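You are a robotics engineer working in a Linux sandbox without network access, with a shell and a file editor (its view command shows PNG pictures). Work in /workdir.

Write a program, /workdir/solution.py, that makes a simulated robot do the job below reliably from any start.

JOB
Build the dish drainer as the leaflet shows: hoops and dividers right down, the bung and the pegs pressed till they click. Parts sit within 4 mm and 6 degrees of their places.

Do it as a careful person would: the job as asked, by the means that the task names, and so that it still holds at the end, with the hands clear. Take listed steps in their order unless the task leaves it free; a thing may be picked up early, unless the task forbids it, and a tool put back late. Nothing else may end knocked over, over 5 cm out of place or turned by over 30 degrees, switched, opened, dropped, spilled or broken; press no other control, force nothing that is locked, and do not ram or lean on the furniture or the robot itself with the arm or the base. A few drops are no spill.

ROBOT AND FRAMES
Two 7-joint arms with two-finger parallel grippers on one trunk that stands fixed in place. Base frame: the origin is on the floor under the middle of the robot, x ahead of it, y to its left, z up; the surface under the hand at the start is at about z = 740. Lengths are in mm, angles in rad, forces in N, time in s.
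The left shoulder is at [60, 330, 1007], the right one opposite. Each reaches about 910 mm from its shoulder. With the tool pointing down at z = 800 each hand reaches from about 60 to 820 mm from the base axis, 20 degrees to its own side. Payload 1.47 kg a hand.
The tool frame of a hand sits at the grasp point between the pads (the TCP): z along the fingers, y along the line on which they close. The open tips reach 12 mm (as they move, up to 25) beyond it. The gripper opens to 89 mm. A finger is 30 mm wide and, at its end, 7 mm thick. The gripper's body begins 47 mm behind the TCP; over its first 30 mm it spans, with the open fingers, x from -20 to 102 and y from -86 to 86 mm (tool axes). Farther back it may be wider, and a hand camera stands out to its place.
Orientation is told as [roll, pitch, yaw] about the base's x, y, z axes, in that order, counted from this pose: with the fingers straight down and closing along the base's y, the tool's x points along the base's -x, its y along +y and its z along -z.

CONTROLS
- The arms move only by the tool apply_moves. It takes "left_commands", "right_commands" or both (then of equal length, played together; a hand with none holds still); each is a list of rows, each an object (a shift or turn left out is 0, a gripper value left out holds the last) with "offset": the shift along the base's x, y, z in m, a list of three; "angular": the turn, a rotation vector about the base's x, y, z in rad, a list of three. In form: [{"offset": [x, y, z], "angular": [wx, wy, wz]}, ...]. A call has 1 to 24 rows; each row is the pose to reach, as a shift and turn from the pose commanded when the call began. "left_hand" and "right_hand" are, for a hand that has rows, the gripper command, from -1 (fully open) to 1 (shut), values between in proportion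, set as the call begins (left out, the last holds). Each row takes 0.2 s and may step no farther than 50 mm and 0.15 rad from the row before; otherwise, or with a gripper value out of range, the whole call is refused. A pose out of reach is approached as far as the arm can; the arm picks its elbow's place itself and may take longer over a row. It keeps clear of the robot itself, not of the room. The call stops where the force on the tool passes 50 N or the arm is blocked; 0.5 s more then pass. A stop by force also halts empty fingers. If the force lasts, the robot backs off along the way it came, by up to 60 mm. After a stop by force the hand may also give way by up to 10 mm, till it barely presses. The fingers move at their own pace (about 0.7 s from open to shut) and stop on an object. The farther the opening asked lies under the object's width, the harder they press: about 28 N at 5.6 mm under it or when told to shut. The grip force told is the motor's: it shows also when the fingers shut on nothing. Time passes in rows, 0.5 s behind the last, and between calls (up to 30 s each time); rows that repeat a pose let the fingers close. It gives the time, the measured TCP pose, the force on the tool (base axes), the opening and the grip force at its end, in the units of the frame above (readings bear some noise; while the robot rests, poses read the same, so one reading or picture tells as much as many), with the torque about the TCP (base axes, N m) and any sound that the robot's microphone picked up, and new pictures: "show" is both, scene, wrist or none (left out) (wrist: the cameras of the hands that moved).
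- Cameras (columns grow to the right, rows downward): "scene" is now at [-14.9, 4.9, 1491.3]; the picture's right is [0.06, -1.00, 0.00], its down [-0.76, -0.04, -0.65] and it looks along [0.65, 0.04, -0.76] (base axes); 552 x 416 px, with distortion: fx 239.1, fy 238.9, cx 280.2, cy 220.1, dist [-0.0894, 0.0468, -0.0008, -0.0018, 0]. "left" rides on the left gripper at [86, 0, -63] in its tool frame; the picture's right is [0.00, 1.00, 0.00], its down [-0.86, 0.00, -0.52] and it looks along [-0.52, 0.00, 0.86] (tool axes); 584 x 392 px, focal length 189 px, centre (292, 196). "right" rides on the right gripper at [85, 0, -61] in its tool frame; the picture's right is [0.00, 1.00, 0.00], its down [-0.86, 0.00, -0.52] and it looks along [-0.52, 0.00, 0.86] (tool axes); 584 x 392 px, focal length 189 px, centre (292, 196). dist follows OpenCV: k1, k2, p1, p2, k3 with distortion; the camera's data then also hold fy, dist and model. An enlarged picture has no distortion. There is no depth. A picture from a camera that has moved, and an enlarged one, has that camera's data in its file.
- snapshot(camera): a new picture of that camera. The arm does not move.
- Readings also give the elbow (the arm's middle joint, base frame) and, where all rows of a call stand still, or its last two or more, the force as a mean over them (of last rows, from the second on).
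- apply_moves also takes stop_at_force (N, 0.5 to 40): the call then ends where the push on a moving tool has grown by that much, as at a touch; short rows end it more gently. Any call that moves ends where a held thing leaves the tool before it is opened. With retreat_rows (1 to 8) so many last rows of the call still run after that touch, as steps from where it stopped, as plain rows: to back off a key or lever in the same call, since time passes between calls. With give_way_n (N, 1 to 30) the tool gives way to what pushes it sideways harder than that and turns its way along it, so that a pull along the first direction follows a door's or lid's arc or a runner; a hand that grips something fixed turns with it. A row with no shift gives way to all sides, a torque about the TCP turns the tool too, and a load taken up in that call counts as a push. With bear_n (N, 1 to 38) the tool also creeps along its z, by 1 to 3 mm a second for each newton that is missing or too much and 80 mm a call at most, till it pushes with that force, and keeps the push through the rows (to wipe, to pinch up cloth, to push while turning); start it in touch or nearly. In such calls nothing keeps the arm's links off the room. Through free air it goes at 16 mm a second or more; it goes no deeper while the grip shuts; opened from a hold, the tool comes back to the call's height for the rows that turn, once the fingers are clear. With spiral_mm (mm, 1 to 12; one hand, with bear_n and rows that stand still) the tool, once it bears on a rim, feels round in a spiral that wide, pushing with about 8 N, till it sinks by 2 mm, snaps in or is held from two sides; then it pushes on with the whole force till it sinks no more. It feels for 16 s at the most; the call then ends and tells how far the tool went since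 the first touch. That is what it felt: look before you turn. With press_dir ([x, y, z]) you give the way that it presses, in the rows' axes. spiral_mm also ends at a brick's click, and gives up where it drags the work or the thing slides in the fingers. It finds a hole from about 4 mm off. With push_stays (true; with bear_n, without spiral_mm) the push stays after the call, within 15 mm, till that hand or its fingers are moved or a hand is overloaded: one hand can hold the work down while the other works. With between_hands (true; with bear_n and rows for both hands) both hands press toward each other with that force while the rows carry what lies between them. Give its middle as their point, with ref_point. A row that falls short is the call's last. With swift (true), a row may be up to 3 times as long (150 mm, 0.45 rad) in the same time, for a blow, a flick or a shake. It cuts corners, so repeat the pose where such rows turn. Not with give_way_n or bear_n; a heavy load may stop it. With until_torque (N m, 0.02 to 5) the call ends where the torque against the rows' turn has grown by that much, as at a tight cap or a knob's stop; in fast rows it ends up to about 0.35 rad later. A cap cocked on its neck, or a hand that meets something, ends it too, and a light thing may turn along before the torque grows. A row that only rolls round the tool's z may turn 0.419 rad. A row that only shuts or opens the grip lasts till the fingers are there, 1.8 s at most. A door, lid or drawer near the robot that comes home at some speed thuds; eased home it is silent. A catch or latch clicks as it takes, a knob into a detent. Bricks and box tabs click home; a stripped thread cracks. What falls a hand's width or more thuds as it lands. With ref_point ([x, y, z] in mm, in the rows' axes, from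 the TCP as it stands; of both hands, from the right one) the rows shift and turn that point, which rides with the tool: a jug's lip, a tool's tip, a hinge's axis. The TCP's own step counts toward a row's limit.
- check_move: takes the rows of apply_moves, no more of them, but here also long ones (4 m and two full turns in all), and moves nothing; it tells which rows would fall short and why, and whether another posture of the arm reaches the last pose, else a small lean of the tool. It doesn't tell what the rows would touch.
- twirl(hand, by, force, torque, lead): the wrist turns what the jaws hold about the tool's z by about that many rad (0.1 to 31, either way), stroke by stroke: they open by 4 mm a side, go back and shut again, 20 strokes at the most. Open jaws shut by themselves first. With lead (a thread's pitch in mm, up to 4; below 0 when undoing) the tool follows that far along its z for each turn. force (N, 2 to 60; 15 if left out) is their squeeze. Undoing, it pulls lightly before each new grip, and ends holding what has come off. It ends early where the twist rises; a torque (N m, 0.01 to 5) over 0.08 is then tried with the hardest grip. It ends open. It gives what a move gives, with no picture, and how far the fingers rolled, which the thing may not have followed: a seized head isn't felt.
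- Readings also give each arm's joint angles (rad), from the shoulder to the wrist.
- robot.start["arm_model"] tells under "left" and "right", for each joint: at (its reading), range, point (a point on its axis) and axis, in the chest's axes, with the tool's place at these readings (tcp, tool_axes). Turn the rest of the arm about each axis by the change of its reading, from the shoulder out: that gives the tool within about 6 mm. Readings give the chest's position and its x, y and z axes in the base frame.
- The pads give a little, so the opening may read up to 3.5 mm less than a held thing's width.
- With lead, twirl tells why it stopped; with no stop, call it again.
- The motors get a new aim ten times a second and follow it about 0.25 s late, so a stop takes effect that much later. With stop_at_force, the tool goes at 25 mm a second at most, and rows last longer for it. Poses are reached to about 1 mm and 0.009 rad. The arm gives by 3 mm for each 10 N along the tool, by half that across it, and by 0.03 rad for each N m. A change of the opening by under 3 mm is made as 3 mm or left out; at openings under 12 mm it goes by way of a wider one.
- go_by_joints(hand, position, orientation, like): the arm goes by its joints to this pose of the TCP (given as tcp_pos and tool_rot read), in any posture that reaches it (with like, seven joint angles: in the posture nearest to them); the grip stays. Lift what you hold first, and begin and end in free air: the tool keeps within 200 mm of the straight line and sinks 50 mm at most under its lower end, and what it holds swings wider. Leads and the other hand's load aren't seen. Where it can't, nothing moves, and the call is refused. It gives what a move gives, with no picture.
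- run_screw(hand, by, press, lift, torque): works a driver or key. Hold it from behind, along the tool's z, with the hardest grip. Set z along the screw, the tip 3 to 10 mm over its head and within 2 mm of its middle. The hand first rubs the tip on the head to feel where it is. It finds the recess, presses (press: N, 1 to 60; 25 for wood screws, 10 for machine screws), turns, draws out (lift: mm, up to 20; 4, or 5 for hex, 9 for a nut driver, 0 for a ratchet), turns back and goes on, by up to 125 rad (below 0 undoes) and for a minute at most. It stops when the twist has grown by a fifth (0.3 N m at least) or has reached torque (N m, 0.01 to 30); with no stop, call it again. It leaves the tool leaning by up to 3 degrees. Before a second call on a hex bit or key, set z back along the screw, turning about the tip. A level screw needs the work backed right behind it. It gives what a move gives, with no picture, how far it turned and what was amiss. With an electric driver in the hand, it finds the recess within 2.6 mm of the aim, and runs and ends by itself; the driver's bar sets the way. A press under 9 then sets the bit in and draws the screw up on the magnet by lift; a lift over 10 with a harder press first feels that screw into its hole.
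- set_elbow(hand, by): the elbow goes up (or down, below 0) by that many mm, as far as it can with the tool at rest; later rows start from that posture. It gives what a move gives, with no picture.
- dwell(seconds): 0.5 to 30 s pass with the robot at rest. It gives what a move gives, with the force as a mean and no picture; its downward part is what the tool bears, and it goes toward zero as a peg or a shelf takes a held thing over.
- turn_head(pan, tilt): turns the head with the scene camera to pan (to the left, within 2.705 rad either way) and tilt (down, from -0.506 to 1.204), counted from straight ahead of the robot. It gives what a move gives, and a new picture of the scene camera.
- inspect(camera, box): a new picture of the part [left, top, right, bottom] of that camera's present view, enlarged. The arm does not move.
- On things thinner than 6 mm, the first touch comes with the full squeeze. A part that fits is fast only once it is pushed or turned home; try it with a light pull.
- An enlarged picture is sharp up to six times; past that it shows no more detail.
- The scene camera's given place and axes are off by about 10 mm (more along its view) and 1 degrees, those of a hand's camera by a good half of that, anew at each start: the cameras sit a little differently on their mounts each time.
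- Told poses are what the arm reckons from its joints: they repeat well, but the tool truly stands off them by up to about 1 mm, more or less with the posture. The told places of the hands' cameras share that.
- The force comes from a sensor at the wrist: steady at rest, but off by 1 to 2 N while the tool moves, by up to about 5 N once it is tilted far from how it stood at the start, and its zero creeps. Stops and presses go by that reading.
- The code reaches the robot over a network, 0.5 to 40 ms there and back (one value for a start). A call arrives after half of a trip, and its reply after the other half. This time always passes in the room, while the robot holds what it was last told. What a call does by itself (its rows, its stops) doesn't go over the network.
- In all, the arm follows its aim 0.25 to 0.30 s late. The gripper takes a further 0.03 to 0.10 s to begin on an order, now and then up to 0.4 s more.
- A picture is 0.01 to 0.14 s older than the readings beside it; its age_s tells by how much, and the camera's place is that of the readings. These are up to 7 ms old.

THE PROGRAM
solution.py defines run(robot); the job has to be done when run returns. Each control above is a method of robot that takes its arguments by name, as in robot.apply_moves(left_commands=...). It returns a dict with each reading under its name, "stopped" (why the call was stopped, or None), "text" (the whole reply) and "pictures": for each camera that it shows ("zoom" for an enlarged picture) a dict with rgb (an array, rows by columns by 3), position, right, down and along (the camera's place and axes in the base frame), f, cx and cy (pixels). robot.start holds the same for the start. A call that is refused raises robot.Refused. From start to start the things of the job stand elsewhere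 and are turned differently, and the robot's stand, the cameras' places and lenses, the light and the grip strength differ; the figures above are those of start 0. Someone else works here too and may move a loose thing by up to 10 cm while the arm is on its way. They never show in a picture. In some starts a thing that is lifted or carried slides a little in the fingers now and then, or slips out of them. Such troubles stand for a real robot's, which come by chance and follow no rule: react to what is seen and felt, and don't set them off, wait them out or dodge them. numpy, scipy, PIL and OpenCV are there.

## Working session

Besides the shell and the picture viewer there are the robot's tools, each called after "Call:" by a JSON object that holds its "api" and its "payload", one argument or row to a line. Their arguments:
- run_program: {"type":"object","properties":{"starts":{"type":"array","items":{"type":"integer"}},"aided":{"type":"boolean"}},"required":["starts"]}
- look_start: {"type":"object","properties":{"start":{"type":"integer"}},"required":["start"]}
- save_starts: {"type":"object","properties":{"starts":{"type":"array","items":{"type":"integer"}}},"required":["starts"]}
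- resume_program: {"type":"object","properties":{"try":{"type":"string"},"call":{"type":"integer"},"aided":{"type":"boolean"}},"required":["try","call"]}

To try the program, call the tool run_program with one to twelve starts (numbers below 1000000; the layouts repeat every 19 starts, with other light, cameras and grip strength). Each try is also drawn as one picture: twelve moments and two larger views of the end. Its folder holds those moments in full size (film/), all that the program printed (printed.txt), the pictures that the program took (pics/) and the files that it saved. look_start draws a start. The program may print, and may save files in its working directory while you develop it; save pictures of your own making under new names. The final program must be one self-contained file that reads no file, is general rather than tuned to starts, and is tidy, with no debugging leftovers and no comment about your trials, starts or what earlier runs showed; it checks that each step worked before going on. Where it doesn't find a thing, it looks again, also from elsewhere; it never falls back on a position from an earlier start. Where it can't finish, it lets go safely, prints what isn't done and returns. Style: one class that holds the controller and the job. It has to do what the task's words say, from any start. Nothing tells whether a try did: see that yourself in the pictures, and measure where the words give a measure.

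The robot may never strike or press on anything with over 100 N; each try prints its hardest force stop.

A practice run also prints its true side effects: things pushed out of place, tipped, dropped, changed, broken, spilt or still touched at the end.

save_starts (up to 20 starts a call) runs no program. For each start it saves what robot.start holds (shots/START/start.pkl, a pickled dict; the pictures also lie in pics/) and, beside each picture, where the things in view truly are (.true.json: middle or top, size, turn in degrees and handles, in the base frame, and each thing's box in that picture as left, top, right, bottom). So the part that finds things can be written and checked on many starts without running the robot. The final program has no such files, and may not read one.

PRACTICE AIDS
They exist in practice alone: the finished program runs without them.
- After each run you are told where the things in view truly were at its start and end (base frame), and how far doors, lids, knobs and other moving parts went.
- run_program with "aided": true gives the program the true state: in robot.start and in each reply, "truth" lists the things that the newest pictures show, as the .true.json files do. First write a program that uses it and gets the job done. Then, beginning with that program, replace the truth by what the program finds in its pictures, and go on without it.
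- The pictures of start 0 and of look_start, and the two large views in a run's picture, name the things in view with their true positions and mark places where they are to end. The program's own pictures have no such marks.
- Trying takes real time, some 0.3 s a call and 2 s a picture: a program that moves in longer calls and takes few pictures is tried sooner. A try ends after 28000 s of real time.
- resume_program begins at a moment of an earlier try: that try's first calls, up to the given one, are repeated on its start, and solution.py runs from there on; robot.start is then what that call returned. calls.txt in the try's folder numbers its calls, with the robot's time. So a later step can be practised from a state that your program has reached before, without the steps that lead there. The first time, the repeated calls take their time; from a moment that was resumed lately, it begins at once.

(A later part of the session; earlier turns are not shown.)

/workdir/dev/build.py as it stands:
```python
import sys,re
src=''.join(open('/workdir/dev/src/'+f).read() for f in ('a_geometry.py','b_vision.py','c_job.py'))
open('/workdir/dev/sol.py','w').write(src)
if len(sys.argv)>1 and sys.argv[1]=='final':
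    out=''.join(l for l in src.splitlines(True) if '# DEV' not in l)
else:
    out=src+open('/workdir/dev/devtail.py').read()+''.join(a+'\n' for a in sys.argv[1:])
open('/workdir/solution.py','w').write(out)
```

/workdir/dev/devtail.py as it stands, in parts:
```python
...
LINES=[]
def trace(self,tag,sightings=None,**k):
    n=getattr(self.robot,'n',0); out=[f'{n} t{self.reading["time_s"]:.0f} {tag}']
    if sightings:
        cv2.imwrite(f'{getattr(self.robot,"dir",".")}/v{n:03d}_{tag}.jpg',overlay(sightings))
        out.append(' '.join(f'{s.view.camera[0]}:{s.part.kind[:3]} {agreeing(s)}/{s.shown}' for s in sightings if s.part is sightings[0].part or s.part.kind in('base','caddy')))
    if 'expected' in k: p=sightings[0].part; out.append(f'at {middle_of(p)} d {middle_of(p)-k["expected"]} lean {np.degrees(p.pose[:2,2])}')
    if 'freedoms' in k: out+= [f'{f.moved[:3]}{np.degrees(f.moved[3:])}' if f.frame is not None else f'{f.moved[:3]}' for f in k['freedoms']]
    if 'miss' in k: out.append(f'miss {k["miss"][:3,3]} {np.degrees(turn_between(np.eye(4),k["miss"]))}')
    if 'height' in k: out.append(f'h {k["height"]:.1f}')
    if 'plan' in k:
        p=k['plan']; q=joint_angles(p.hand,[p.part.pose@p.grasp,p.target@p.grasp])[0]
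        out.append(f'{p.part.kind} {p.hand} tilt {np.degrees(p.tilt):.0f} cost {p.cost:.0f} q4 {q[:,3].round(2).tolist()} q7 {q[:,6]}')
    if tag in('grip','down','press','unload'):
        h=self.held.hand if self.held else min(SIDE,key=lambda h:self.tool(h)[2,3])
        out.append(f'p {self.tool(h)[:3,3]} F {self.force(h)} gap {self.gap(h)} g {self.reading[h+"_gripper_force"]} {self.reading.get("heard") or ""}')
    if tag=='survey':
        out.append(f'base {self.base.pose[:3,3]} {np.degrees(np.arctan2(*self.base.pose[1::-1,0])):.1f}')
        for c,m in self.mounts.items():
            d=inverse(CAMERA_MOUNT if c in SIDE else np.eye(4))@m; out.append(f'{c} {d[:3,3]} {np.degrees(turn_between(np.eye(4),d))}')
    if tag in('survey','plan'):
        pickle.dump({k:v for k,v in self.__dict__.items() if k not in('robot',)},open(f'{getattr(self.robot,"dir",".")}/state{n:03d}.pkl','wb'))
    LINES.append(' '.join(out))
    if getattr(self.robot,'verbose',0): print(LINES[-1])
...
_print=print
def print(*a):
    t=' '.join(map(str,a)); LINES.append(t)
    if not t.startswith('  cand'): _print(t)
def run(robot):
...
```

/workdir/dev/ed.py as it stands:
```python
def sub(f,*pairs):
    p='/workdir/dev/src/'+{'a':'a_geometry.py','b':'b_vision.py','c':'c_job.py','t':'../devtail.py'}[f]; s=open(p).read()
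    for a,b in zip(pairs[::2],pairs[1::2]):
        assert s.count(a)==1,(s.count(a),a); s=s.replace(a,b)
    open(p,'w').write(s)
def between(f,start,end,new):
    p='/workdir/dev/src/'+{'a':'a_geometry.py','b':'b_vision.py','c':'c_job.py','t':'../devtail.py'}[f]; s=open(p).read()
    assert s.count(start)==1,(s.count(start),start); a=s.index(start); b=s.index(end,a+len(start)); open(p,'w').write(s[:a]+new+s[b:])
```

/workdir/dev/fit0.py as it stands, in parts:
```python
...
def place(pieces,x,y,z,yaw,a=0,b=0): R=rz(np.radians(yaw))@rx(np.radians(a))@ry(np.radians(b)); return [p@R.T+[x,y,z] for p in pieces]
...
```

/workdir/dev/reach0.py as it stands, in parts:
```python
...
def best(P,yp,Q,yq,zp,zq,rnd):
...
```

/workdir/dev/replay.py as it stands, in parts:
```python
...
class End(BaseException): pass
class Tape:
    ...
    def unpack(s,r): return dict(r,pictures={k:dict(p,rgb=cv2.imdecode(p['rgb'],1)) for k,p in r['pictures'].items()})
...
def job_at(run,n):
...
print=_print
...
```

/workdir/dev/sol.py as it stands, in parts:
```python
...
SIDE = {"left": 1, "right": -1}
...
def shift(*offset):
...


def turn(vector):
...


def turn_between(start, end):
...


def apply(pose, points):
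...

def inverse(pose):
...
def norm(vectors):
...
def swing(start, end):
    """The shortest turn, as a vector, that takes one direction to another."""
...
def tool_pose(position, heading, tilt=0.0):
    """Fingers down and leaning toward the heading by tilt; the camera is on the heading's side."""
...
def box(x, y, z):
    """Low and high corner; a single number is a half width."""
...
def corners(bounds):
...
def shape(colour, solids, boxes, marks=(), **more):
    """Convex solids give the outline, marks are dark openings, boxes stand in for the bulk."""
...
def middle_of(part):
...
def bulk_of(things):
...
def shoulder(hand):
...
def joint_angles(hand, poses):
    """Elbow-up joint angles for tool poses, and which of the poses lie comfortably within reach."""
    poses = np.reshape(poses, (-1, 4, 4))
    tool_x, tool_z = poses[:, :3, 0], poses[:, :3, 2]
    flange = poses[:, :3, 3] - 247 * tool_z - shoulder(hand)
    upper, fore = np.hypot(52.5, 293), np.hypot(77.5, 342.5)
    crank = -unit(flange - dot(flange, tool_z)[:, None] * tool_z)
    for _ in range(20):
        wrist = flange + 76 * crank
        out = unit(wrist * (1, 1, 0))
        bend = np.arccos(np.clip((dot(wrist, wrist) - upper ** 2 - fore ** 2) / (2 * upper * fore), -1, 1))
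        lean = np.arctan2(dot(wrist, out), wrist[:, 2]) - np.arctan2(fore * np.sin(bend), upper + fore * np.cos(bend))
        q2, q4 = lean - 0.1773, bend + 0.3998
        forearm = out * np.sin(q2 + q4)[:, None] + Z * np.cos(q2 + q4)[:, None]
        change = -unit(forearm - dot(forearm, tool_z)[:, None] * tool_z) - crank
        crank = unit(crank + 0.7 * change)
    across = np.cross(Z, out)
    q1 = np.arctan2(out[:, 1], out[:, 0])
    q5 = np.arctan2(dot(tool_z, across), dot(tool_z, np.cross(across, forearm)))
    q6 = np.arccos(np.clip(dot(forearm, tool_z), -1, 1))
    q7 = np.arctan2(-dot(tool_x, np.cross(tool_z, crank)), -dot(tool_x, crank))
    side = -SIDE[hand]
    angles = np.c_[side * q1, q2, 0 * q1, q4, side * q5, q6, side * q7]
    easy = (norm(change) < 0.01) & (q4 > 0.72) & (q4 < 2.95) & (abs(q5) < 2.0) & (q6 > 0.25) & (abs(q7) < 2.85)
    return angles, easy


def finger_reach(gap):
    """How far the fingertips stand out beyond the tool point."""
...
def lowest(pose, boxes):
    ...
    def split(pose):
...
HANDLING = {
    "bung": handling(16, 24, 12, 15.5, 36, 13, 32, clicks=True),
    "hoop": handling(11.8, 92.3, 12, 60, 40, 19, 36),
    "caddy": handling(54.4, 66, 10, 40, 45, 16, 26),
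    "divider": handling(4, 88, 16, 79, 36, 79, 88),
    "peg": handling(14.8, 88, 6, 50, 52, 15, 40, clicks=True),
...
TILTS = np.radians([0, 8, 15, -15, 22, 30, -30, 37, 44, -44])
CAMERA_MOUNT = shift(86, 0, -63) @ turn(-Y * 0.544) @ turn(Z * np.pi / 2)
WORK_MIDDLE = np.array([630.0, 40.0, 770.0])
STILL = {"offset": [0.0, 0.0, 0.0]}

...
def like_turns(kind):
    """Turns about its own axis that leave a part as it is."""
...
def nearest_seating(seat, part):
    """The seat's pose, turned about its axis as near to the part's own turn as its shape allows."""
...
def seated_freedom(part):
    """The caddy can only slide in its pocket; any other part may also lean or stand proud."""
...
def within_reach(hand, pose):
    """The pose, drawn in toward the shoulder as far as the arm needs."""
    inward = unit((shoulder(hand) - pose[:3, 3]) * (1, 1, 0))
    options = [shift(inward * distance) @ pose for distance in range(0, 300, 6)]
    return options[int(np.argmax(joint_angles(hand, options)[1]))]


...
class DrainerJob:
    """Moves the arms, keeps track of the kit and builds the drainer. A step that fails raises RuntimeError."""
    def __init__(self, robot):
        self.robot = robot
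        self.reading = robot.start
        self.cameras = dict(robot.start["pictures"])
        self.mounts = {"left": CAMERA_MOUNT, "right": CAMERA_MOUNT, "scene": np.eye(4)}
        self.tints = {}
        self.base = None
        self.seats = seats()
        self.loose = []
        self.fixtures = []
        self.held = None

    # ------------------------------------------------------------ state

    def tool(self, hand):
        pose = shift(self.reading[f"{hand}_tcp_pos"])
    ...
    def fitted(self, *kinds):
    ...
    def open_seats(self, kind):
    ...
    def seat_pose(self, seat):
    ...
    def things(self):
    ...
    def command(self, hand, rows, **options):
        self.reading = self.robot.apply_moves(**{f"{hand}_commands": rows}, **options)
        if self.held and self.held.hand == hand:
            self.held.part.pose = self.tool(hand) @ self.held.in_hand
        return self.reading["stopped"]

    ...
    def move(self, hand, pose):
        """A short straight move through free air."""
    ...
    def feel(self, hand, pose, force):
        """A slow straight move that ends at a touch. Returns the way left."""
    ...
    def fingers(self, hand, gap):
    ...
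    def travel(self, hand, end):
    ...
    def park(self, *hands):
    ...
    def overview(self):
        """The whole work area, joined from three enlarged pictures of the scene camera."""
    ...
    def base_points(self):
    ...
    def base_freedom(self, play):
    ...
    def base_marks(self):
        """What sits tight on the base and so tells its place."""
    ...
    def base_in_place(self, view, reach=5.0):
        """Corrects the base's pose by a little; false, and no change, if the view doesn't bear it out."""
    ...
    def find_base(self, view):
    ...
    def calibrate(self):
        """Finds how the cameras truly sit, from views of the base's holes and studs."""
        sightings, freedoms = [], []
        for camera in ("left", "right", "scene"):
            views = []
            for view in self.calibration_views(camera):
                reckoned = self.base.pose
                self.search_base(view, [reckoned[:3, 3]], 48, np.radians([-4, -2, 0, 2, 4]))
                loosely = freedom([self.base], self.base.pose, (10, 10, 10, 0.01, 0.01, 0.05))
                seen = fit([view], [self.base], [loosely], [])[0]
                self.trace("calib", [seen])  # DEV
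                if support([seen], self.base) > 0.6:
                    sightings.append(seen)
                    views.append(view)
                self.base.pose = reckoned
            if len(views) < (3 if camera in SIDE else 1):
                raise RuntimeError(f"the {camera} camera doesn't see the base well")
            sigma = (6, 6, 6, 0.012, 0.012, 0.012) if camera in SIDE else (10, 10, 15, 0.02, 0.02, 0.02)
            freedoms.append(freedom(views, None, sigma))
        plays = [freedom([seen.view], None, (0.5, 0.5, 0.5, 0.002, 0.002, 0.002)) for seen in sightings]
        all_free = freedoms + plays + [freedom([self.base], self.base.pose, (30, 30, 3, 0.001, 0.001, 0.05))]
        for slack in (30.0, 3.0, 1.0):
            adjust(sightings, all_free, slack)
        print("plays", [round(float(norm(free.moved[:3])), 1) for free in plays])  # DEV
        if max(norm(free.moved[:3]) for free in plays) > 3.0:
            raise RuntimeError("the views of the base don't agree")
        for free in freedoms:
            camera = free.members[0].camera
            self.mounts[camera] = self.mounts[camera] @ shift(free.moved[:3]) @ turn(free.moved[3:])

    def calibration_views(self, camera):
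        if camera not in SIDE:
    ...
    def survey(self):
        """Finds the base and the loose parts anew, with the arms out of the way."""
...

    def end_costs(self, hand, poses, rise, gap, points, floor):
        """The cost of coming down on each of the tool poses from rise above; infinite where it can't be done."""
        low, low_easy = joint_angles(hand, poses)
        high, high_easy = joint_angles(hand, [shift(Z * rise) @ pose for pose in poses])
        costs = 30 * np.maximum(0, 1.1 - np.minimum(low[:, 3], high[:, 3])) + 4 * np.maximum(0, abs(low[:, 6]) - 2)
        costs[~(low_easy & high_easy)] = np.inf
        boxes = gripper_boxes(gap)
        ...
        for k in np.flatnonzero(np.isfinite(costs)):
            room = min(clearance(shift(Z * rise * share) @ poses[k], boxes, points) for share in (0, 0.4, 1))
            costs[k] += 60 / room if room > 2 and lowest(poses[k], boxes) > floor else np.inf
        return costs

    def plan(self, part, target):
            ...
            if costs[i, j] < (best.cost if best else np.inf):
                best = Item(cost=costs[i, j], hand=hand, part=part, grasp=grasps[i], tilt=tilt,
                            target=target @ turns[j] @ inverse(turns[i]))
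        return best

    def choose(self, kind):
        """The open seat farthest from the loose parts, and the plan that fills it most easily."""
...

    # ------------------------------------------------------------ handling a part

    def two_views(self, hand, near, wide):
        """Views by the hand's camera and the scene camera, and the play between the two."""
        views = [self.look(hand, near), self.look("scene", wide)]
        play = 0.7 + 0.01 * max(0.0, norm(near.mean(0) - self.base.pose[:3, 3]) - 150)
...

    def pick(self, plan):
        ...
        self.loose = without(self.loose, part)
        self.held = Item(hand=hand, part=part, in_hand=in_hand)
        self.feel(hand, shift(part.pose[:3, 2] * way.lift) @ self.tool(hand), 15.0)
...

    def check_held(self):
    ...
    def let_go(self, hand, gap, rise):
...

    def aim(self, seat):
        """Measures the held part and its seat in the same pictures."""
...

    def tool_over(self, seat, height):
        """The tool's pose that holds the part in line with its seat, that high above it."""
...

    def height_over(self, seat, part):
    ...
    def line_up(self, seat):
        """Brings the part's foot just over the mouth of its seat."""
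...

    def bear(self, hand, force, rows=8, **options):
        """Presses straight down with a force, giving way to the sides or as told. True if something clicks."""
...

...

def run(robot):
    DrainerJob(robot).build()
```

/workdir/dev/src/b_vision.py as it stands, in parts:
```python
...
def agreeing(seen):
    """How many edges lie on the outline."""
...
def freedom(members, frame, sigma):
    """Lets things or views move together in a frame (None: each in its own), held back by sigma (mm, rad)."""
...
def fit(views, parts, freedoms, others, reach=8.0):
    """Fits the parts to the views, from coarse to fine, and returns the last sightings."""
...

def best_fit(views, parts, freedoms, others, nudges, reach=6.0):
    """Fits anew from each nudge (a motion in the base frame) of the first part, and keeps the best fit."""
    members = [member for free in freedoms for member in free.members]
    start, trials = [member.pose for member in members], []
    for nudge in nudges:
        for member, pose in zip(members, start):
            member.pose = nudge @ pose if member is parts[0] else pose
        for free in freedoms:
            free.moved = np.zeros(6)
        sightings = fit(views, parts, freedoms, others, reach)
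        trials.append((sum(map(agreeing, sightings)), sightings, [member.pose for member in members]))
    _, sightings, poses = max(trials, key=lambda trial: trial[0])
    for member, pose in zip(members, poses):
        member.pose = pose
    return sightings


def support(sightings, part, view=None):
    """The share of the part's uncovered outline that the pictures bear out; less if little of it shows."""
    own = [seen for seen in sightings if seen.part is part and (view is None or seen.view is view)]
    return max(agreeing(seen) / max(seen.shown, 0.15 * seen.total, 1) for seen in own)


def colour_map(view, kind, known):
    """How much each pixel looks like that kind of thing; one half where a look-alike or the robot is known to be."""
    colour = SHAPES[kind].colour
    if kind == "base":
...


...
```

```bash
cd /workdir/dev && python3 - <<'E'
from ed import *
between('b','def best_fit(','def colour_map(','''def best_fit(views, parts, freedoms, others, nudges, reach=6.0):
    """Fits anew from each nudge of the first part, and keeps the best fit; the first nudge is preferred."""
    members = [member for free in freedoms for member in free.members]
    start, trials = [member.pose for member in members], []
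    for nudge in nudges:
        for member, pose in zip(members, start):
            member.pose = nudge @ pose if member is parts[0] else pose
        for free in freedoms:
            free.moved = np.zeros(6)
        sightings = fit(views, parts, freedoms, others, reach)
        own = [seen for seen in sightings if seen.part is parts[0]]
        merit = sum(agreeing(seen) - 0.6 * seen.shown for seen in own) + 4 * (not trials)
        trials.append((merit, sightings, [member.pose for member in members]))
    _, sightings, poses = max(trials, key=lambda trial: trial[0])
    for member, pose in zip(members, poses):
        member.pose = pose
    return sightings


def support(sightings, part, view=None):
    """The share of the part's uncovered outline that the pictures bear out; less if little of it shows."""
    own = [seen for seen in sightings if seen.part is part and (view is None or seen.view is view)]
    return sum(map(agreeing, own)) / max(sum(seen.shown for seen in own), 0.15 * max(seen.total for seen in own), 1)


''')
sub('c','''        self.held = None

    # ------------------------------------------------------------ state''','''        self.held = None
        self.clicked = False
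        self.calibrated = False

    # ------------------------------------------------------------ state''',
'''        if self.held and self.held.hand == hand:
            self.held.part.pose = self.tool(hand) @ self.held.in_hand
''','''        self.clicked |= "snap" in str(self.reading.get("heard"))
        if self.held and self.held.hand == hand:
            self.held.part.pose = self.tool(hand) @ self.held.in_hand
''',
'''            self.mounts[camera] = self.mounts[camera] @ shift(free.moved[:3]) @ turn(free.moved[3:])
''','''            self.mounts[camera] = self.mounts[camera] @ shift(free.moved[:3]) @ turn(free.moved[3:])
        self.calibrated = True
''',
'''    def two_views(self, hand, near, wide):''','''    def two_views(self, hand, near, wide, margin=15.0):''',
'''[self.look(hand, near), self.look("scene", wide)]''','''[self.look(hand, near, margin), self.look("scene", wide, margin)]''',
'''        self.held = Item(hand=hand, part=part, in_hand=in_hand)''','''        self.held = Item(hand=hand, part=part, in_hand=in_hand, origin=part.pose, tries=0)''')
between('c','    def choose(self, kind):','    # ------------------------------------------------------------ handling a part','''    def ranked_seats(self, kind):
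        """The open seats, those farthest from the loose parts first."""
        places = [part.pose[1, 3] for part in self.loose if part.kind == kind] or [0.0]
        store = shoulder("left" if np.mean(places) > self.base.pose[1, 3] else "right")
        return sorted(self.open_seats(kind), key=lambda seat: -norm(self.seat_pose(seat)[:3, 3] - store))

    def choose(self, kind):
        """The plan that most easily fills the next seat."""
        parts = [part for part in self.loose if part.kind == kind]
        if not parts:
            raise RuntimeError(f"no loose {kind} is to be seen")
        for seat in self.ranked_seats(kind):
            target = self.seat_pose(seat)
            plans = [plan for plan in (self.plan(part, target) for part in parts) if plan]
            if plans:
                return seat, min(plans, key=lambda plan: plan.cost + 0.04 * norm((plan.part.pose - target)[:3, 3]))
        raise RuntimeError(f"no hand can bring a {kind} to its place")

    def setting_pose(self, seat):
        """The easiest way round for the held part in its seat."""
        hand, part, way = self.held.hand, self.held.part, HANDLING[self.held.part.kind]
        targets = [self.seat_pose(seat) @ each for each in like_turns(part.kind)]
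        poses = [target @ inverse(self.held.in_hand) for target in targets]
        costs = self.end_costs(hand, poses, way.hover, way.width + 11, bulk_of(self.things()), targets[0][2, 3])
        costs += abs(joint_angles(hand, poses)[0][:, 6] - joint_angles(hand, self.tool(hand))[0][0, 6])
        if np.isinf(costs).all():
            self.put_back()
            raise RuntimeError(f"the {part.kind} can't be set as it is held")
        return targets[costs.argmin()]

''')
sub('c','''                best = Item(cost=costs[i, j], hand=hand, part=part, grasp=grasps[i], tilt=tilt,
                            target=target @ turns[j] @ inverse(turns[i]))''','''                best = Item(cost=costs[i, j], hand=hand, part=part, grasp=grasps[i])
                best.tilt, best.target = tilt, target @ turns[j] @ inverse(turns[i])  # DEV''')
between('c','    def aim(self, seat):','    def tool_over(','''    def put_back(self):
        """Sets the held part down where it was taken."""
        held, way = self.held, HANDLING[self.held.part.kind]
        pose = held.origin @ inverse(held.in_hand)
        self.travel(held.hand, shift(Z * way.lift) @ pose)
        self.feel(held.hand, shift(-2 * Z) @ pose, 5.0)
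        self.bear(held.hand, 8.0)
        self.bear(held.hand, 2.0)
        self.let_go(held.hand, way.width + 20, way.lift)

    def aim(self, seat):
        """Measures the held part, which may have slid in the fingers, and its seat in the same pictures."""
        hand, part, way = self.held.hand, self.held.part, HANDLING[self.held.part.kind]
        spot = apply(self.seat_pose(seat), corners(box(45, 45, (0, 15))) + Z * (way.entry - 15))
        own = bulk_of([part] + (self.fitted("caddy") if part.kind == "divider" else []))
        views, play = self.two_views(hand, np.r_[own, spot], np.r_[own, self.base_points()], 22.0)
        pinch = self.tool(hand) @ shift(apply(self.held.in_hand, Z * way.hold))
        roll = {"hoop": 0.04, "caddy": 1e-4}.get(part.kind, 0.012)
        freedoms = [freedom([part], pinch, (3, 0.4, 3, roll, 0.03, min(roll, 0.012))), self.base_freedom(2.0), play]
        parts = [part] + self.base_marks()
        if part.kind == "divider":
            parts += self.fitted("caddy")
            freedoms.append(seated_freedom(parts[-1]))
        slides = [shift(x, 0, z) @ turn(Y * angle) for x, z, angle in product((0, -8, 8), (0, 8), (0, -0.12, 0.12))]
        sightings = best_fit(views, parts, freedoms, self.things(), [pinch @ each @ inverse(pinch) for each in slides])
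        self.trace("aim", sightings, freedoms=freedoms[1:], miss=inverse(pinch) @ part.pose @ inverse(self.held.in_hand) @ inverse(self.tool(hand)) @ pinch)  # DEV
        if support(sightings, part) < 0.55:
            raise RuntimeError(f"the {part.kind} is not where it was gripped")
        self.held.in_hand = inverse(self.tool(hand)) @ part.pose

''')
between('c','    def bear(self, hand, force','def run(robot):','''    def bear(self, hand, force, **options):
        """Presses straight down with a force, giving way to the sides unless told otherwise."""
        self.command(hand, [STILL] * 8, bear_n=force, press_dir=[0.0, 0.0, -1.0], **(options or {"give_way_n": 2.0}))
        self.trace("press")  # DEV

    def sink(self, seat):
        """Presses the held part for as long as it sinks. True if it is down, or down to its catch."""
        hand, part, way = self.held.hand, self.held.part, HANDLING[self.held.part.kind]
        for _ in range(4):
            before = self.height_over(seat, part)
            self.bear(hand, 24.0 if way.clicks else 12.0)
            height = self.height_over(seat, part)
            if self.clicked or height < (7.0 if way.clicks else 2.0) and self.force(hand)[2] > 7:
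                return True
            if before - height < 0.7:
                break
        return False

    def insert(self, seat):
        hand, part, way = self.held.hand, self.held.part, HANDLING[self.held.part.kind]
        self.clicked = False
        for attempt in range(3):
            self.aim(seat)
            self.line_up(seat)
            self.feel(hand, shift(-Z * (self.height_over(seat, part) + 2.5)) @ self.tool(hand), 5.0)
            self.trace("down", height=self.height_over(seat, part))  # DEV
            self.check_held()
            if attempt and self.height_over(seat, part) > way.entry - 4:
                self.bear(hand, 12.0, spiral_mm=3.0)
            down = self.sink(seat)
            self.bear(hand, 2.0)
            self.trace("down", height=self.height_over(seat, part))  # DEV
            if down:
                return
            self.feel(hand, shift(Z * (way.hover - self.height_over(seat, part))) @ self.tool(hand), 15.0)
            self.check_held()
        raise RuntimeError(f"the {part.kind} doesn't go into its place")

    def stands_proud(self, hand, seat, part):
        """How far the part, now let go, stands over its seat."""
        own = bulk_of([part])
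        views, play = self.two_views(hand, own, np.r_[own, self.base_points()])
        part.pose = nearest_seating(self.seat_pose(seat), part)
        freedoms = [seated_freedom(part), self.base_freedom(2.0), play]
        nudges = [shift(Z * height) for height in ((0,) if part.kind == "caddy" else (0, 6))]
        sightings = best_fit(views, [part] + self.base_marks(), freedoms, self.things(), nudges)
        error = inverse(nearest_seating(self.seat_pose(seat), part)) @ part.pose
        self.trace("check", sightings, miss=error)  # DEV
        if support(sightings, part) < 0.5 or norm(error[:2, 3]) > 3.5 or norm(turn_between(np.eye(4), error)) > 0.1:
            raise RuntimeError(f"the {part.kind} doesn't sit in its place")
        return error[2, 3]

    def thumb(self, hand, part):
        """Presses on the part's top with the shut fingertips; a part with a catch ever harder, till it clicks."""
        top, points = apply(part.pose, Z * part.shape.height), bulk_of(self.things())
        poses = [tool_pose(top + 4 * Z, heading, tilt) @ shift(-Z * finger_reach(0))
                 for tilt in TILTS[:6] for heading in np.arange(24) * np.pi / 12]
        costs = self.end_costs(hand, poses, 20, 0, points, top[2] - 10)
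        costs += [40 * norm(swing(-Z, pose[:3, 2])) + 2 * norm(turn_between(self.tool(hand), pose)) for pose in poses]
        if np.isinf(costs).all():
            raise RuntimeError(f"the fingertips can't get at the {part.kind}")
        self.fingers(hand, 0)
        self.travel(hand, shift(Z * 20) @ poses[costs.argmin()])
        self.feel(hand, shift(Z * -10) @ poses[costs.argmin()], 5.0)
        clicks = HANDLING[part.kind].clicks
        for force in (24.0, 31.0, 38.0) if clicks else (15.0,):
            if not self.clicked:
                self.bear(hand, force)
        for _ in range(3):
            if clicks and not self.clicked:
                self.feel(hand, shift(-5 * Z) @ self.tool(hand), float(np.clip(47 - self.force(hand)[2], 1, 40)))
                self.trace("press")  # DEV
        self.bear(hand, 2.0)
        self.move(hand, shift(Z * 25) @ self.tool(hand))
        self.fingers(hand, 40)

    def finish(self, hand, seat, part):
        """Checks the part that was let go, and presses it again if it isn't home."""
        for attempt in range(3):
            proud = self.stands_proud(hand, seat, part)
            if self.clicked or proud < 2.5 and (attempt or not HANDLING[part.kind].clicks):
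                if part.kind != "caddy":
                    part.pose = nearest_seating(self.seat_pose(seat), part)
                seat.part = part
                return
            self.thumb(hand, part)
        raise RuntimeError(f"the {part.kind} doesn't go right down")

    def mount(self, kind):
        """Brings one part of a kind from where it lies into its place."""
        if not self.held:
            seat, plan = self.choose(kind)
            self.trace("plan", plan=plan)  # DEV
            self.pick(plan)
            self.held.seat = seat
        hand, part, seat, way = self.held.hand, self.held.part, self.held.seat, HANDLING[kind]
        if not self.base_in_place(self.look("scene", self.base_points())):
            raise RuntimeError("the base is not where it was")
        self.travel(hand, self.setting_pose(seat) @ shift(Z * way.hover) @ inverse(self.held.in_hand))
        self.check_held()
        self.insert(seat)
        self.let_go(hand, way.width + 11, way.lift)
        self.finish(hand, seat, part)

    def work(self):
        """Looks how things stand and does all that is left."""
        if self.held:
            self.check_held()
            self.held.tries += 1
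            if self.held.tries > 2:
                self.put_back()
        if not self.calibrated:
            self.park(*SIDE)
            self.find_base(self.overview())
            self.calibrate()
        self.survey()
        self.trace("survey")  # DEV
        for kind in HANDLING:
            while self.open_seats(kind):
                self.mount(kind)
        self.park(*SIDE)

    def build(self):
        for _ in range(SETBACKS):
            try:
                self.work()
                print("The drainer is built.")
                return
            except (RuntimeError, self.robot.Refused) as trouble:
                print(f"Setback: {trouble}.")
        print("Not done:", ", ".join(seat.kind for seat in self.seats if not seat.part))


''')
sub('c','STILL = {','SETBACKS = 4\nSTILL = {')
sub('t','''    t=' '.join(map(str,a)); LINES.append(t)
    if not t.startswith('  cand'): _print(t)''','''    t=' '.join(map(str,a)); LINES.append(t)
    if not t.startswith(('  cand','plays')): _print(t)''',
'''        for c,m in self.mounts.items():
            d=inverse(CAMERA_MOUNT if c in SIDE else np.eye(4))@m; out.append(f'{c} {d[:3,3]} {np.degrees(turn_between(np.eye(4),d))}')
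''','''        out.append(' '.join(f'{p.kind[:3]}{middle_of(p).round().astype(int)}' for p in self.loose if p.kind in('bung','caddy') or p.pose[2,2]<.95)+f' n{len(self.loose)}')
''')
E
python3 build.py; cat > t_sec.py <<'E'
# re-run the fits of a run with the present code; moves are taken from the tape regardless
exec(open('/workdir/dev/replay.py').read().split("if __name__")[0])
class Loose(Tape):
    def __getattr__(s,name):
        def call(**k):
            if s.n+1>=len(s.log): raise End('end')
            if name=='inspect': s.n+=1; return s.unpack(s.log[s.n][2])
            if s.log[s.n+1][0]!='inspect': s.n+=1
            m=s.n
            while s.log[m][0]=='inspect': m-=1
            return dict(s.unpack(s.log[m][2]),stopped=None)
        return call
def ins(self,seat): self.aim(seat); self.clicked=True
j=job_at(sys.argv[1],int(sys.argv[2])); j.robot.__class__=Loose; j.robot.job=j; j.clicked=False
look=DrainerJob.look
def look2(self,camera,*a):
    s=self.robot
    while s.n+1<len(s.log) and s.log[s.n+1][0]!='inspect': s.n+=1; self.reading=s.unpack(s.log[s.n][2])
    if s.n+1>=len(s.log): raise End('end')
    if self.held: self.held.part.pose=self.tool(self.held.hand)@self.held.in_hand
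    return look(self,camera,*a)
DrainerJob.look=look2; DrainerJob.insert=ins; DrainerJob.check_held=lambda s:None
try:
    for k in sys.argv[3:]: j.mount(k)
except (End,RuntimeError) as e: print(e)
E
time python3 t_sec.py 015_start23 31 bung hoop hoop hoop hoop hoop caddy divider divider peg peg peg peg | grep "aim\|check\|rror\|the" | cut -c1-210;  python3 t_sec.py 015_start28 31 bung hoop hoop | grep "aim\|check\|rror\|the" | cut -c1-210
```

```text
44 t72 aim r:bun 18/20 r:bas 37/38 s:bun 15/16 s:bas 289/289 [-0.5 -0.3 -0. ][-0.  0. -0.] [-0.5  0.2 -0.2] miss [ 0.6  0.3 -0.6] [ 0.   0.3 -0. ]
52 t80 check r:bun 51/51 r:bas 0/0 s:bun 30/30 s:bas 273/273 miss [ 0.1 -0.1 -0.2] [-0.2  0.1  0. ]
67 t102 aim l:hoo 115/124 l:bas 273/275 s:hoo 103/103 s:bas 280/281 [0.6 0.3 0.1][0. 0. 0.] [ 0.5 -0.3  0. ] miss [-1.9 -0.1  0.5] [-0.4  1.  -0. ]
77 t113 check l:hoo 151/154 l:bas 213/213 s:hoo 154/156 s:bas 261/261 miss [ 0.3  0.3 -0.5] [-0.7  0.2 -0. ]
89 t128 aim l:hoo 112/122 l:bas 207/210 s:hoo 103/103 s:bas 251/251 [ 0.4  0.5 -0.2][ 0. -0. -0.] [ 0.4 -0.2  0.3] miss [-0.7 -0.1  0.5] [ 0.1 -0.2 -0. ]
99 t137 check l:hoo 148/154 l:bas 209/210 s:hoo 137/142 s:bas 222/222 miss [ 0.2  1.  -1.3] [-0.4  0.1  0.2]
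111 t151 aim l:hoo 110/122 l:bas 139/142 s:hoo 106/106 s:bas 219/219 [ 0.4  0.2 -0.1][0. 0. 0.] [ 0.4 -0.2 -0.1] miss [-1.2 -0.1  0.5] [-0.7  0.1 -0. ]
119 t160 check l:hoo 144/155 l:bas 118/118 s:hoo 129/129 s:bas 186/186 miss [ 0.2  0.4 -0.4] [-0.3  0.1  0. ]
131 t174 aim l:hoo 106/123 l:bas 68/72 s:hoo 127/129 s:bas 185/188 [0.4 0.6 0.1][0. 0. 0.] [ 0.4 -0.4  0. ] miss [-1.3 -0.1  0.7] [ 0.3  0.1 -0. ]
140 t183 check l:hoo 147/155 l:bas 62/62 s:hoo 131/131 s:bas 151/151 miss [ 0.3  0.3 -0.6] [-0.4  0.   0.2]
152 t197 aim l:hoo 111/125 l:bas 26/29 s:hoo 136/136 s:bas 149/153 [ 0.9 -0.1 -0. ][ 0. -0. -0.] [ 0.9  0.2 -0.1] miss [-2.1 -0.2  0.6] [-0.1  0.9 -0.1]
160 t207 check l:hoo 149/156 l:bas 9/9 s:hoo 144/145 s:bas 118/118 miss [ 0.3  0.  -0.3] [-0.7 -0.1 -0.1]
175 t229 aim r:cad 126/158 r:bas 0/0 s:cad 125/135 s:bas 118/118 [-0.4  0.5 -0. ][-0. -0.  0.] [-0.3 -0.4  0.1] miss [ 0.   0.3 -0.6] [ 0. -0.  0.]
183 t238 check r:cad 151/197 r:bas 14/14 s:cad 118/131 s:bas 118/118 miss [-0.3  0.9 -0.1] [-0.   0.  -0.1]
the divider can't be set as it is held
44 t72 aim r:bun 15/20 r:bas 36/38 s:bun 16/16 s:bas 290/290 [ 0.3 -0.4  0. ][-0. -0. -0.] [ 0.2  0.3 -0.2] miss [-0.2  0.1  0.2] [-0.  -0.5 -0. ]
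53 t81 check r:bun 51/51 r:bas 0/0 s:bun 32/32 s:bas 273/273 miss [-0.2  0.1  1. ] [ 1.3 -1.3 -0. ]
68 t101 aim l:hoo 122/127 l:bas 287/287 s:hoo 101/101 s:bas 284/285 [-0.2  0.4 -0. ][-0.  -0.1 -0. ] [-0.1 -0.2  0.9] miss [-0.9  0.1 -4. ] [-0.2 -0.1 -0.1]
77 t110 check l:hoo 146/153 l:bas 224/224 s:hoo 141/146 s:bas 260/260 miss [ 0.4  0.4 -0.7] [-0.5 -0.1  0.1]
89 t125 aim l:hoo 120/126 l:bas 212/215 s:hoo 102/103 s:bas 252/252 [-0.1  0.8 -0.1][0. 0. 0.] [ 0.  -0.4  0.7] miss [-0.7  0.1 -3.1] [-0.8 -0.  -0.1]
98 t135 check l:hoo 148/155 l:bas 199/199 s:hoo 127/127 s:bas 225/225 miss [ 0.6  0.2 -0.7] [-0.7 -0.3 -0.1]
real	0m25.960s
user	0m28.461s
sys	0m0.248s
```

```bash
cd /workdir && grep  "look\|aim\|down\|grip" runs/015_start28/trace.txt | cut -c1-150 | sed -n '6,20p'; cd dev; python3 t_sec.py 015_start23 183 divider divider peg peg | cut -c1-230
```

```text
60 t91 look l:hoo 136/150 s:hoo 139/140 at [658.4 252.4 799.9] d [ 0.9  0.2 -0.1] lean [-0.2 -0.1]
63 t95 grip p [658.5 252.  854.8] F [ 0.4 -0.1 -0.2] gap 11.6 g 27.5 
68 t101 aim l:hoo 121/126 l:bas 287/287 s:hoo 101/101 s:bas 284/285 [-0.  1.  4.][0.1 0.1 0.1] [-0.1  0.4  0. ][-0.  -0.1 -0. ] [-0.  -0.2  0.8]
71 t105 down h -0.8 p [617.2  30.1 856.2] F [ 0.  -0.2  0.7] gap 11.6 g 27.2 
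73 t108 down h -0.8 p [617.1  30.4 856.2] F [ 1.  -0.7  2.8] gap 11.6 g 27.9 
81 t115 look l:hoo 138/150 s:hoo 138/139 at [658.7 295.6 800. ] d [ 0.4  0.3 -0.1] lean [-0.1 -0.1]
84 t119 grip p [658.3 295.8 855. ] F [ 0.  -0.1  0.4] gap 11.6 g 28.4 
89 t125 aim l:hoo 120/126 l:bas 212/215 s:hoo 102/103 s:bas 252/252 [-0.1  0.7  3.1][0.  0.8 0.1] [-0.1  0.8 -0.1][0.  0.  0.1] [ 0.  -0.4  0.7]
92 t128 down h -0.7 p [617.6  64.2 857.6] F [-1.9  0.6  2.7] gap 11.6 g 28.1 
94 t132 down h -0.4 p [615.   65.1 857.9] F [-0.2 -1.   2.8] gap 11.6 g 27.8 
102 t141 look l:hoo 135/150 s:hoo 134/135 at [659.7 338.4 800. ] d [ 0.6  0.1 -0.1] lean [-0.2 -0.1]
105 t144 grip p [659.3 338.5 854.7] F [ 0.2 -0.4 -0.1] gap 11.6 g 28.1 
110 t150 aim l:hoo 114/126 l:bas 139/143 s:hoo 114/122 s:bas 221/221 [-0.1  1.2 -0.7][0.1 0.3 0.1] [-0.2  0.6  0.1][-0. -0. -0.] [-0.1 -0.3  0.7]
112 t153 down h -0.8 p [618.2  97.6 860.9] F [-0.9  0.3  3.2] gap 11.6 g 27.7 
114 t157 down h -0.4 p [616.2  98.5 861.3] F [-0.1 -0.7  2.4] gap 11.6 g 27.7 
183 t238 plan divider right tilt 15 cost 38 q4 [1.15, 1.6] q7 [-0.8 -1.4]
187 t246 look r:div 69/71 s:div 64/64 at [503.2 248.5 800.3] d [-0.4  1.  -0. ] lean [-0.2 -0.3]
190 t249 grip p [502.8 243.3 856.9] F [ 0.2 -0.2 -0.5] gap 4.0 g 25.9 
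193 t256 press p [633.5 -89.  970.3] F [ 0.  -0.2 -0.4] gap 4.0 g 25.6 
193 t256 press p [633.5 -89.  970.3] F [ 0.  -0.2 -0.4] gap 4.0 g 25.6 
the divider can't be set as it is held
```

```bash
cd /workdir/dev && python3 - <<'E'
from ed import *
sub('a','''"""Elbow-up joint angles for tool poses, and which of the poses lie comfortably within reach."""''','''"""Elbow-up joint angles for tool poses, and by how much (rad) each stays within comfortable limits."""''',
'''    easy = (norm(change) < 0.01) & (q4 > 0.72) & (q4 < 2.95) & (abs(q5) < 2.0) & (q6 > 0.25) & (abs(q7) < 2.85)
    return angles, easy''','''    ease = np.min([q4 - 0.72, 2.95 - q4, 2.0 - abs(q5), q6 - 0.25, 2.85 - abs(q7)], axis=0)
    return angles, np.where(norm(change) < 0.01, ease, -1.0)''')
sub('c','np.argmax(joint_angles(hand, options)[1])','np.argmax(joint_angles(hand, options)[1] > 0)',
'def end_costs(self, hand, poses, rise, gap, points, floor):','def end_costs(self, hand, poses, rise, gap, points, floor, strict=True):',
'low, low_easy =','low, low_ease =','high, high_easy =','high, high_ease =',
'costs[~(low_easy & high_easy)] = np.inf','costs[np.minimum(low_ease, high_ease) < (0.0 if strict else -0.12)] = np.inf',
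'''            costs[k] += 60 / room if room > 2 and lowest(poses[k], boxes) > floor else np.inf''','''            free = lowest(poses[k], boxes) > floor and (room > 2 or not strict)
            costs[k] += 60 / max(room, 0.1) if free else np.inf''',
'''        costs = self.end_costs(hand, poses, way.hover, way.width + 11, bulk_of(self.things()), targets[0][2, 3])
''','''        points, floor = bulk_of(self.things()), targets[0][2, 3]
        costs = self.end_costs(hand, poses, way.hover, way.width + 11, points, floor, strict=False)
''')
E
python3 build.py; python3 t_sec.py 015_start23 183 divider divider peg peg | grep "aim\|check\|rror\|the" | cut -c1-250
```

```text
195 t256 aim r:div 27/40 r:bas 23/23 r:cad 172/179 s:div 94/99 s:bas 118/118 s:cad 106/123 [-0.5  0.  -0.1][-0. -0. -0.] [-0.6  0.   0.1] [ 0.2 -0.1 -0. ][-0.   0.   0.1] miss [-0.1  0.3  0. ] [-0.  -0.3 -0.1]
203 t267 check r:div 30/31 r:bas 0/0 s:div 31/31 s:bas 118/118 miss [0.6 0.5 0.1] [-0.1 -0.1 -0.2]
217 t288 aim l:div 57/64 l:bas 90/90 l:cad 188/195 s:div 57/61 s:bas 118/118 s:cad 97/111 [0.7 0.9 0.1][ 0.  0. -0.] [ 0.7 -0.7 -0.1] [-0.3  0.2 -0. ][-0.   0.  -0.1] miss [ 0.1 -0.1  0.3] [-0.2  0.1 -0.2]
227 t301 check l:div 54/56 l:bas 54/54 s:div 4/5 s:bas 118/118 miss [-0.3  0.4 -0.6] [ 0.2  0.1 -0.4]
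242 t324 aim r:peg 37/72 r:bas 22/22 s:peg 30/66 s:bas 91/91 [ 0.1 -1.   0. ][0. 0. 0.] [ 0.2  0.7 -0.4] miss [ -0.6   0.3 -10.2] [0.1 2.7 0. ]
the peg is not where it was gripped
```

```bash
cd /workdir/dev && python3 t_sec.py 015_start23 227 peg peg peg peg | cut -c1-200
```

```text
227 t301 plan peg right tilt 0 cost 5 q4 [2.29, 1.33] q7 [1.9 1.9]
234 t313 look r:peg 66/79 s:peg 77/77 at [ 484.4 -182.5  803.8] d [-0.5 -0.3 -0. ] lean [0. 0.]
237 t318 grip p [ 484.3 -183.   846.3] F [-0.1 -0.6 -0.5] gap 14.8 g 27.6 
242 t324 aim r:peg 55/66 r:bas 40/40 s:peg 51/51 s:bas 114/115 [ 0.1 -1.   0. ][-0.  0.  0.] [ 0.2  0.7 -0.6] miss [-0.1  0.4 -0.3] [ 0.1 -0.2 -0. ]
251 t336 check r:peg 62/84 r:bas 0/0 s:peg 67/69 s:bas 91/91 miss [-0.1 -0.   0.6] [ 0.2 -1.  -0. ]
251 t336 plan peg right tilt 0 cost 6 q4 [2.35, 1.61] q7 [-1.3 -1.1]
256 t344 look r:peg 61/63 s:peg 83/84 at [ 485.  -239.8  803.8] d [ 0.6  0.4 -0.1] lean [-0.1  0.1]
259 t349 grip p [ 484.6 -240.4  846.2] F [ 0.4  0.  -0.7] gap 14.8 g 28.3 
264 t355 aim r:peg 61/63 r:bas 35/37 s:peg 50/50 s:bas 85/86 [-0.5 -1.2 -0.1][0.1 0.1 0.2] [-0.3  1.  -1.4] miss [-0.2  0.4  0.1] [ 0.3  0.1 -0. ]
272 t364 check r:peg 57/81 r:bas 24/24 s:peg 73/75 s:bas 63/63 miss [ 0.3  0.2 -0.1] [ 0.2 -0.1 -0. ]
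272 t364 plan peg right tilt 0 cost 6 q4 [2.38, 1.82] q7 [1.6 2. ]
276 t370 look r:peg 60/63 s:peg 90/90 at [ 484.3 -297.7  803.8] d [ 0.4  0.5 -0.1] lean [-0.1  0.2]
280 t377 grip p [ 484.1 -297.1  898.4] F [ 0.5 -0.3 -0.6] gap 14.8 g 27.6 
284 t381 aim r:peg 28/54 r:bas 13/13 s:peg 32/60 s:bas 37/37 [-0.4 -1.1  0.1][ 0. -0. -0.] [-0.5  0.7 -0.6] miss [-0.3  0.3  1. ] [-0.1 -2.  -0. ]
the peg is not where it was gripped
```

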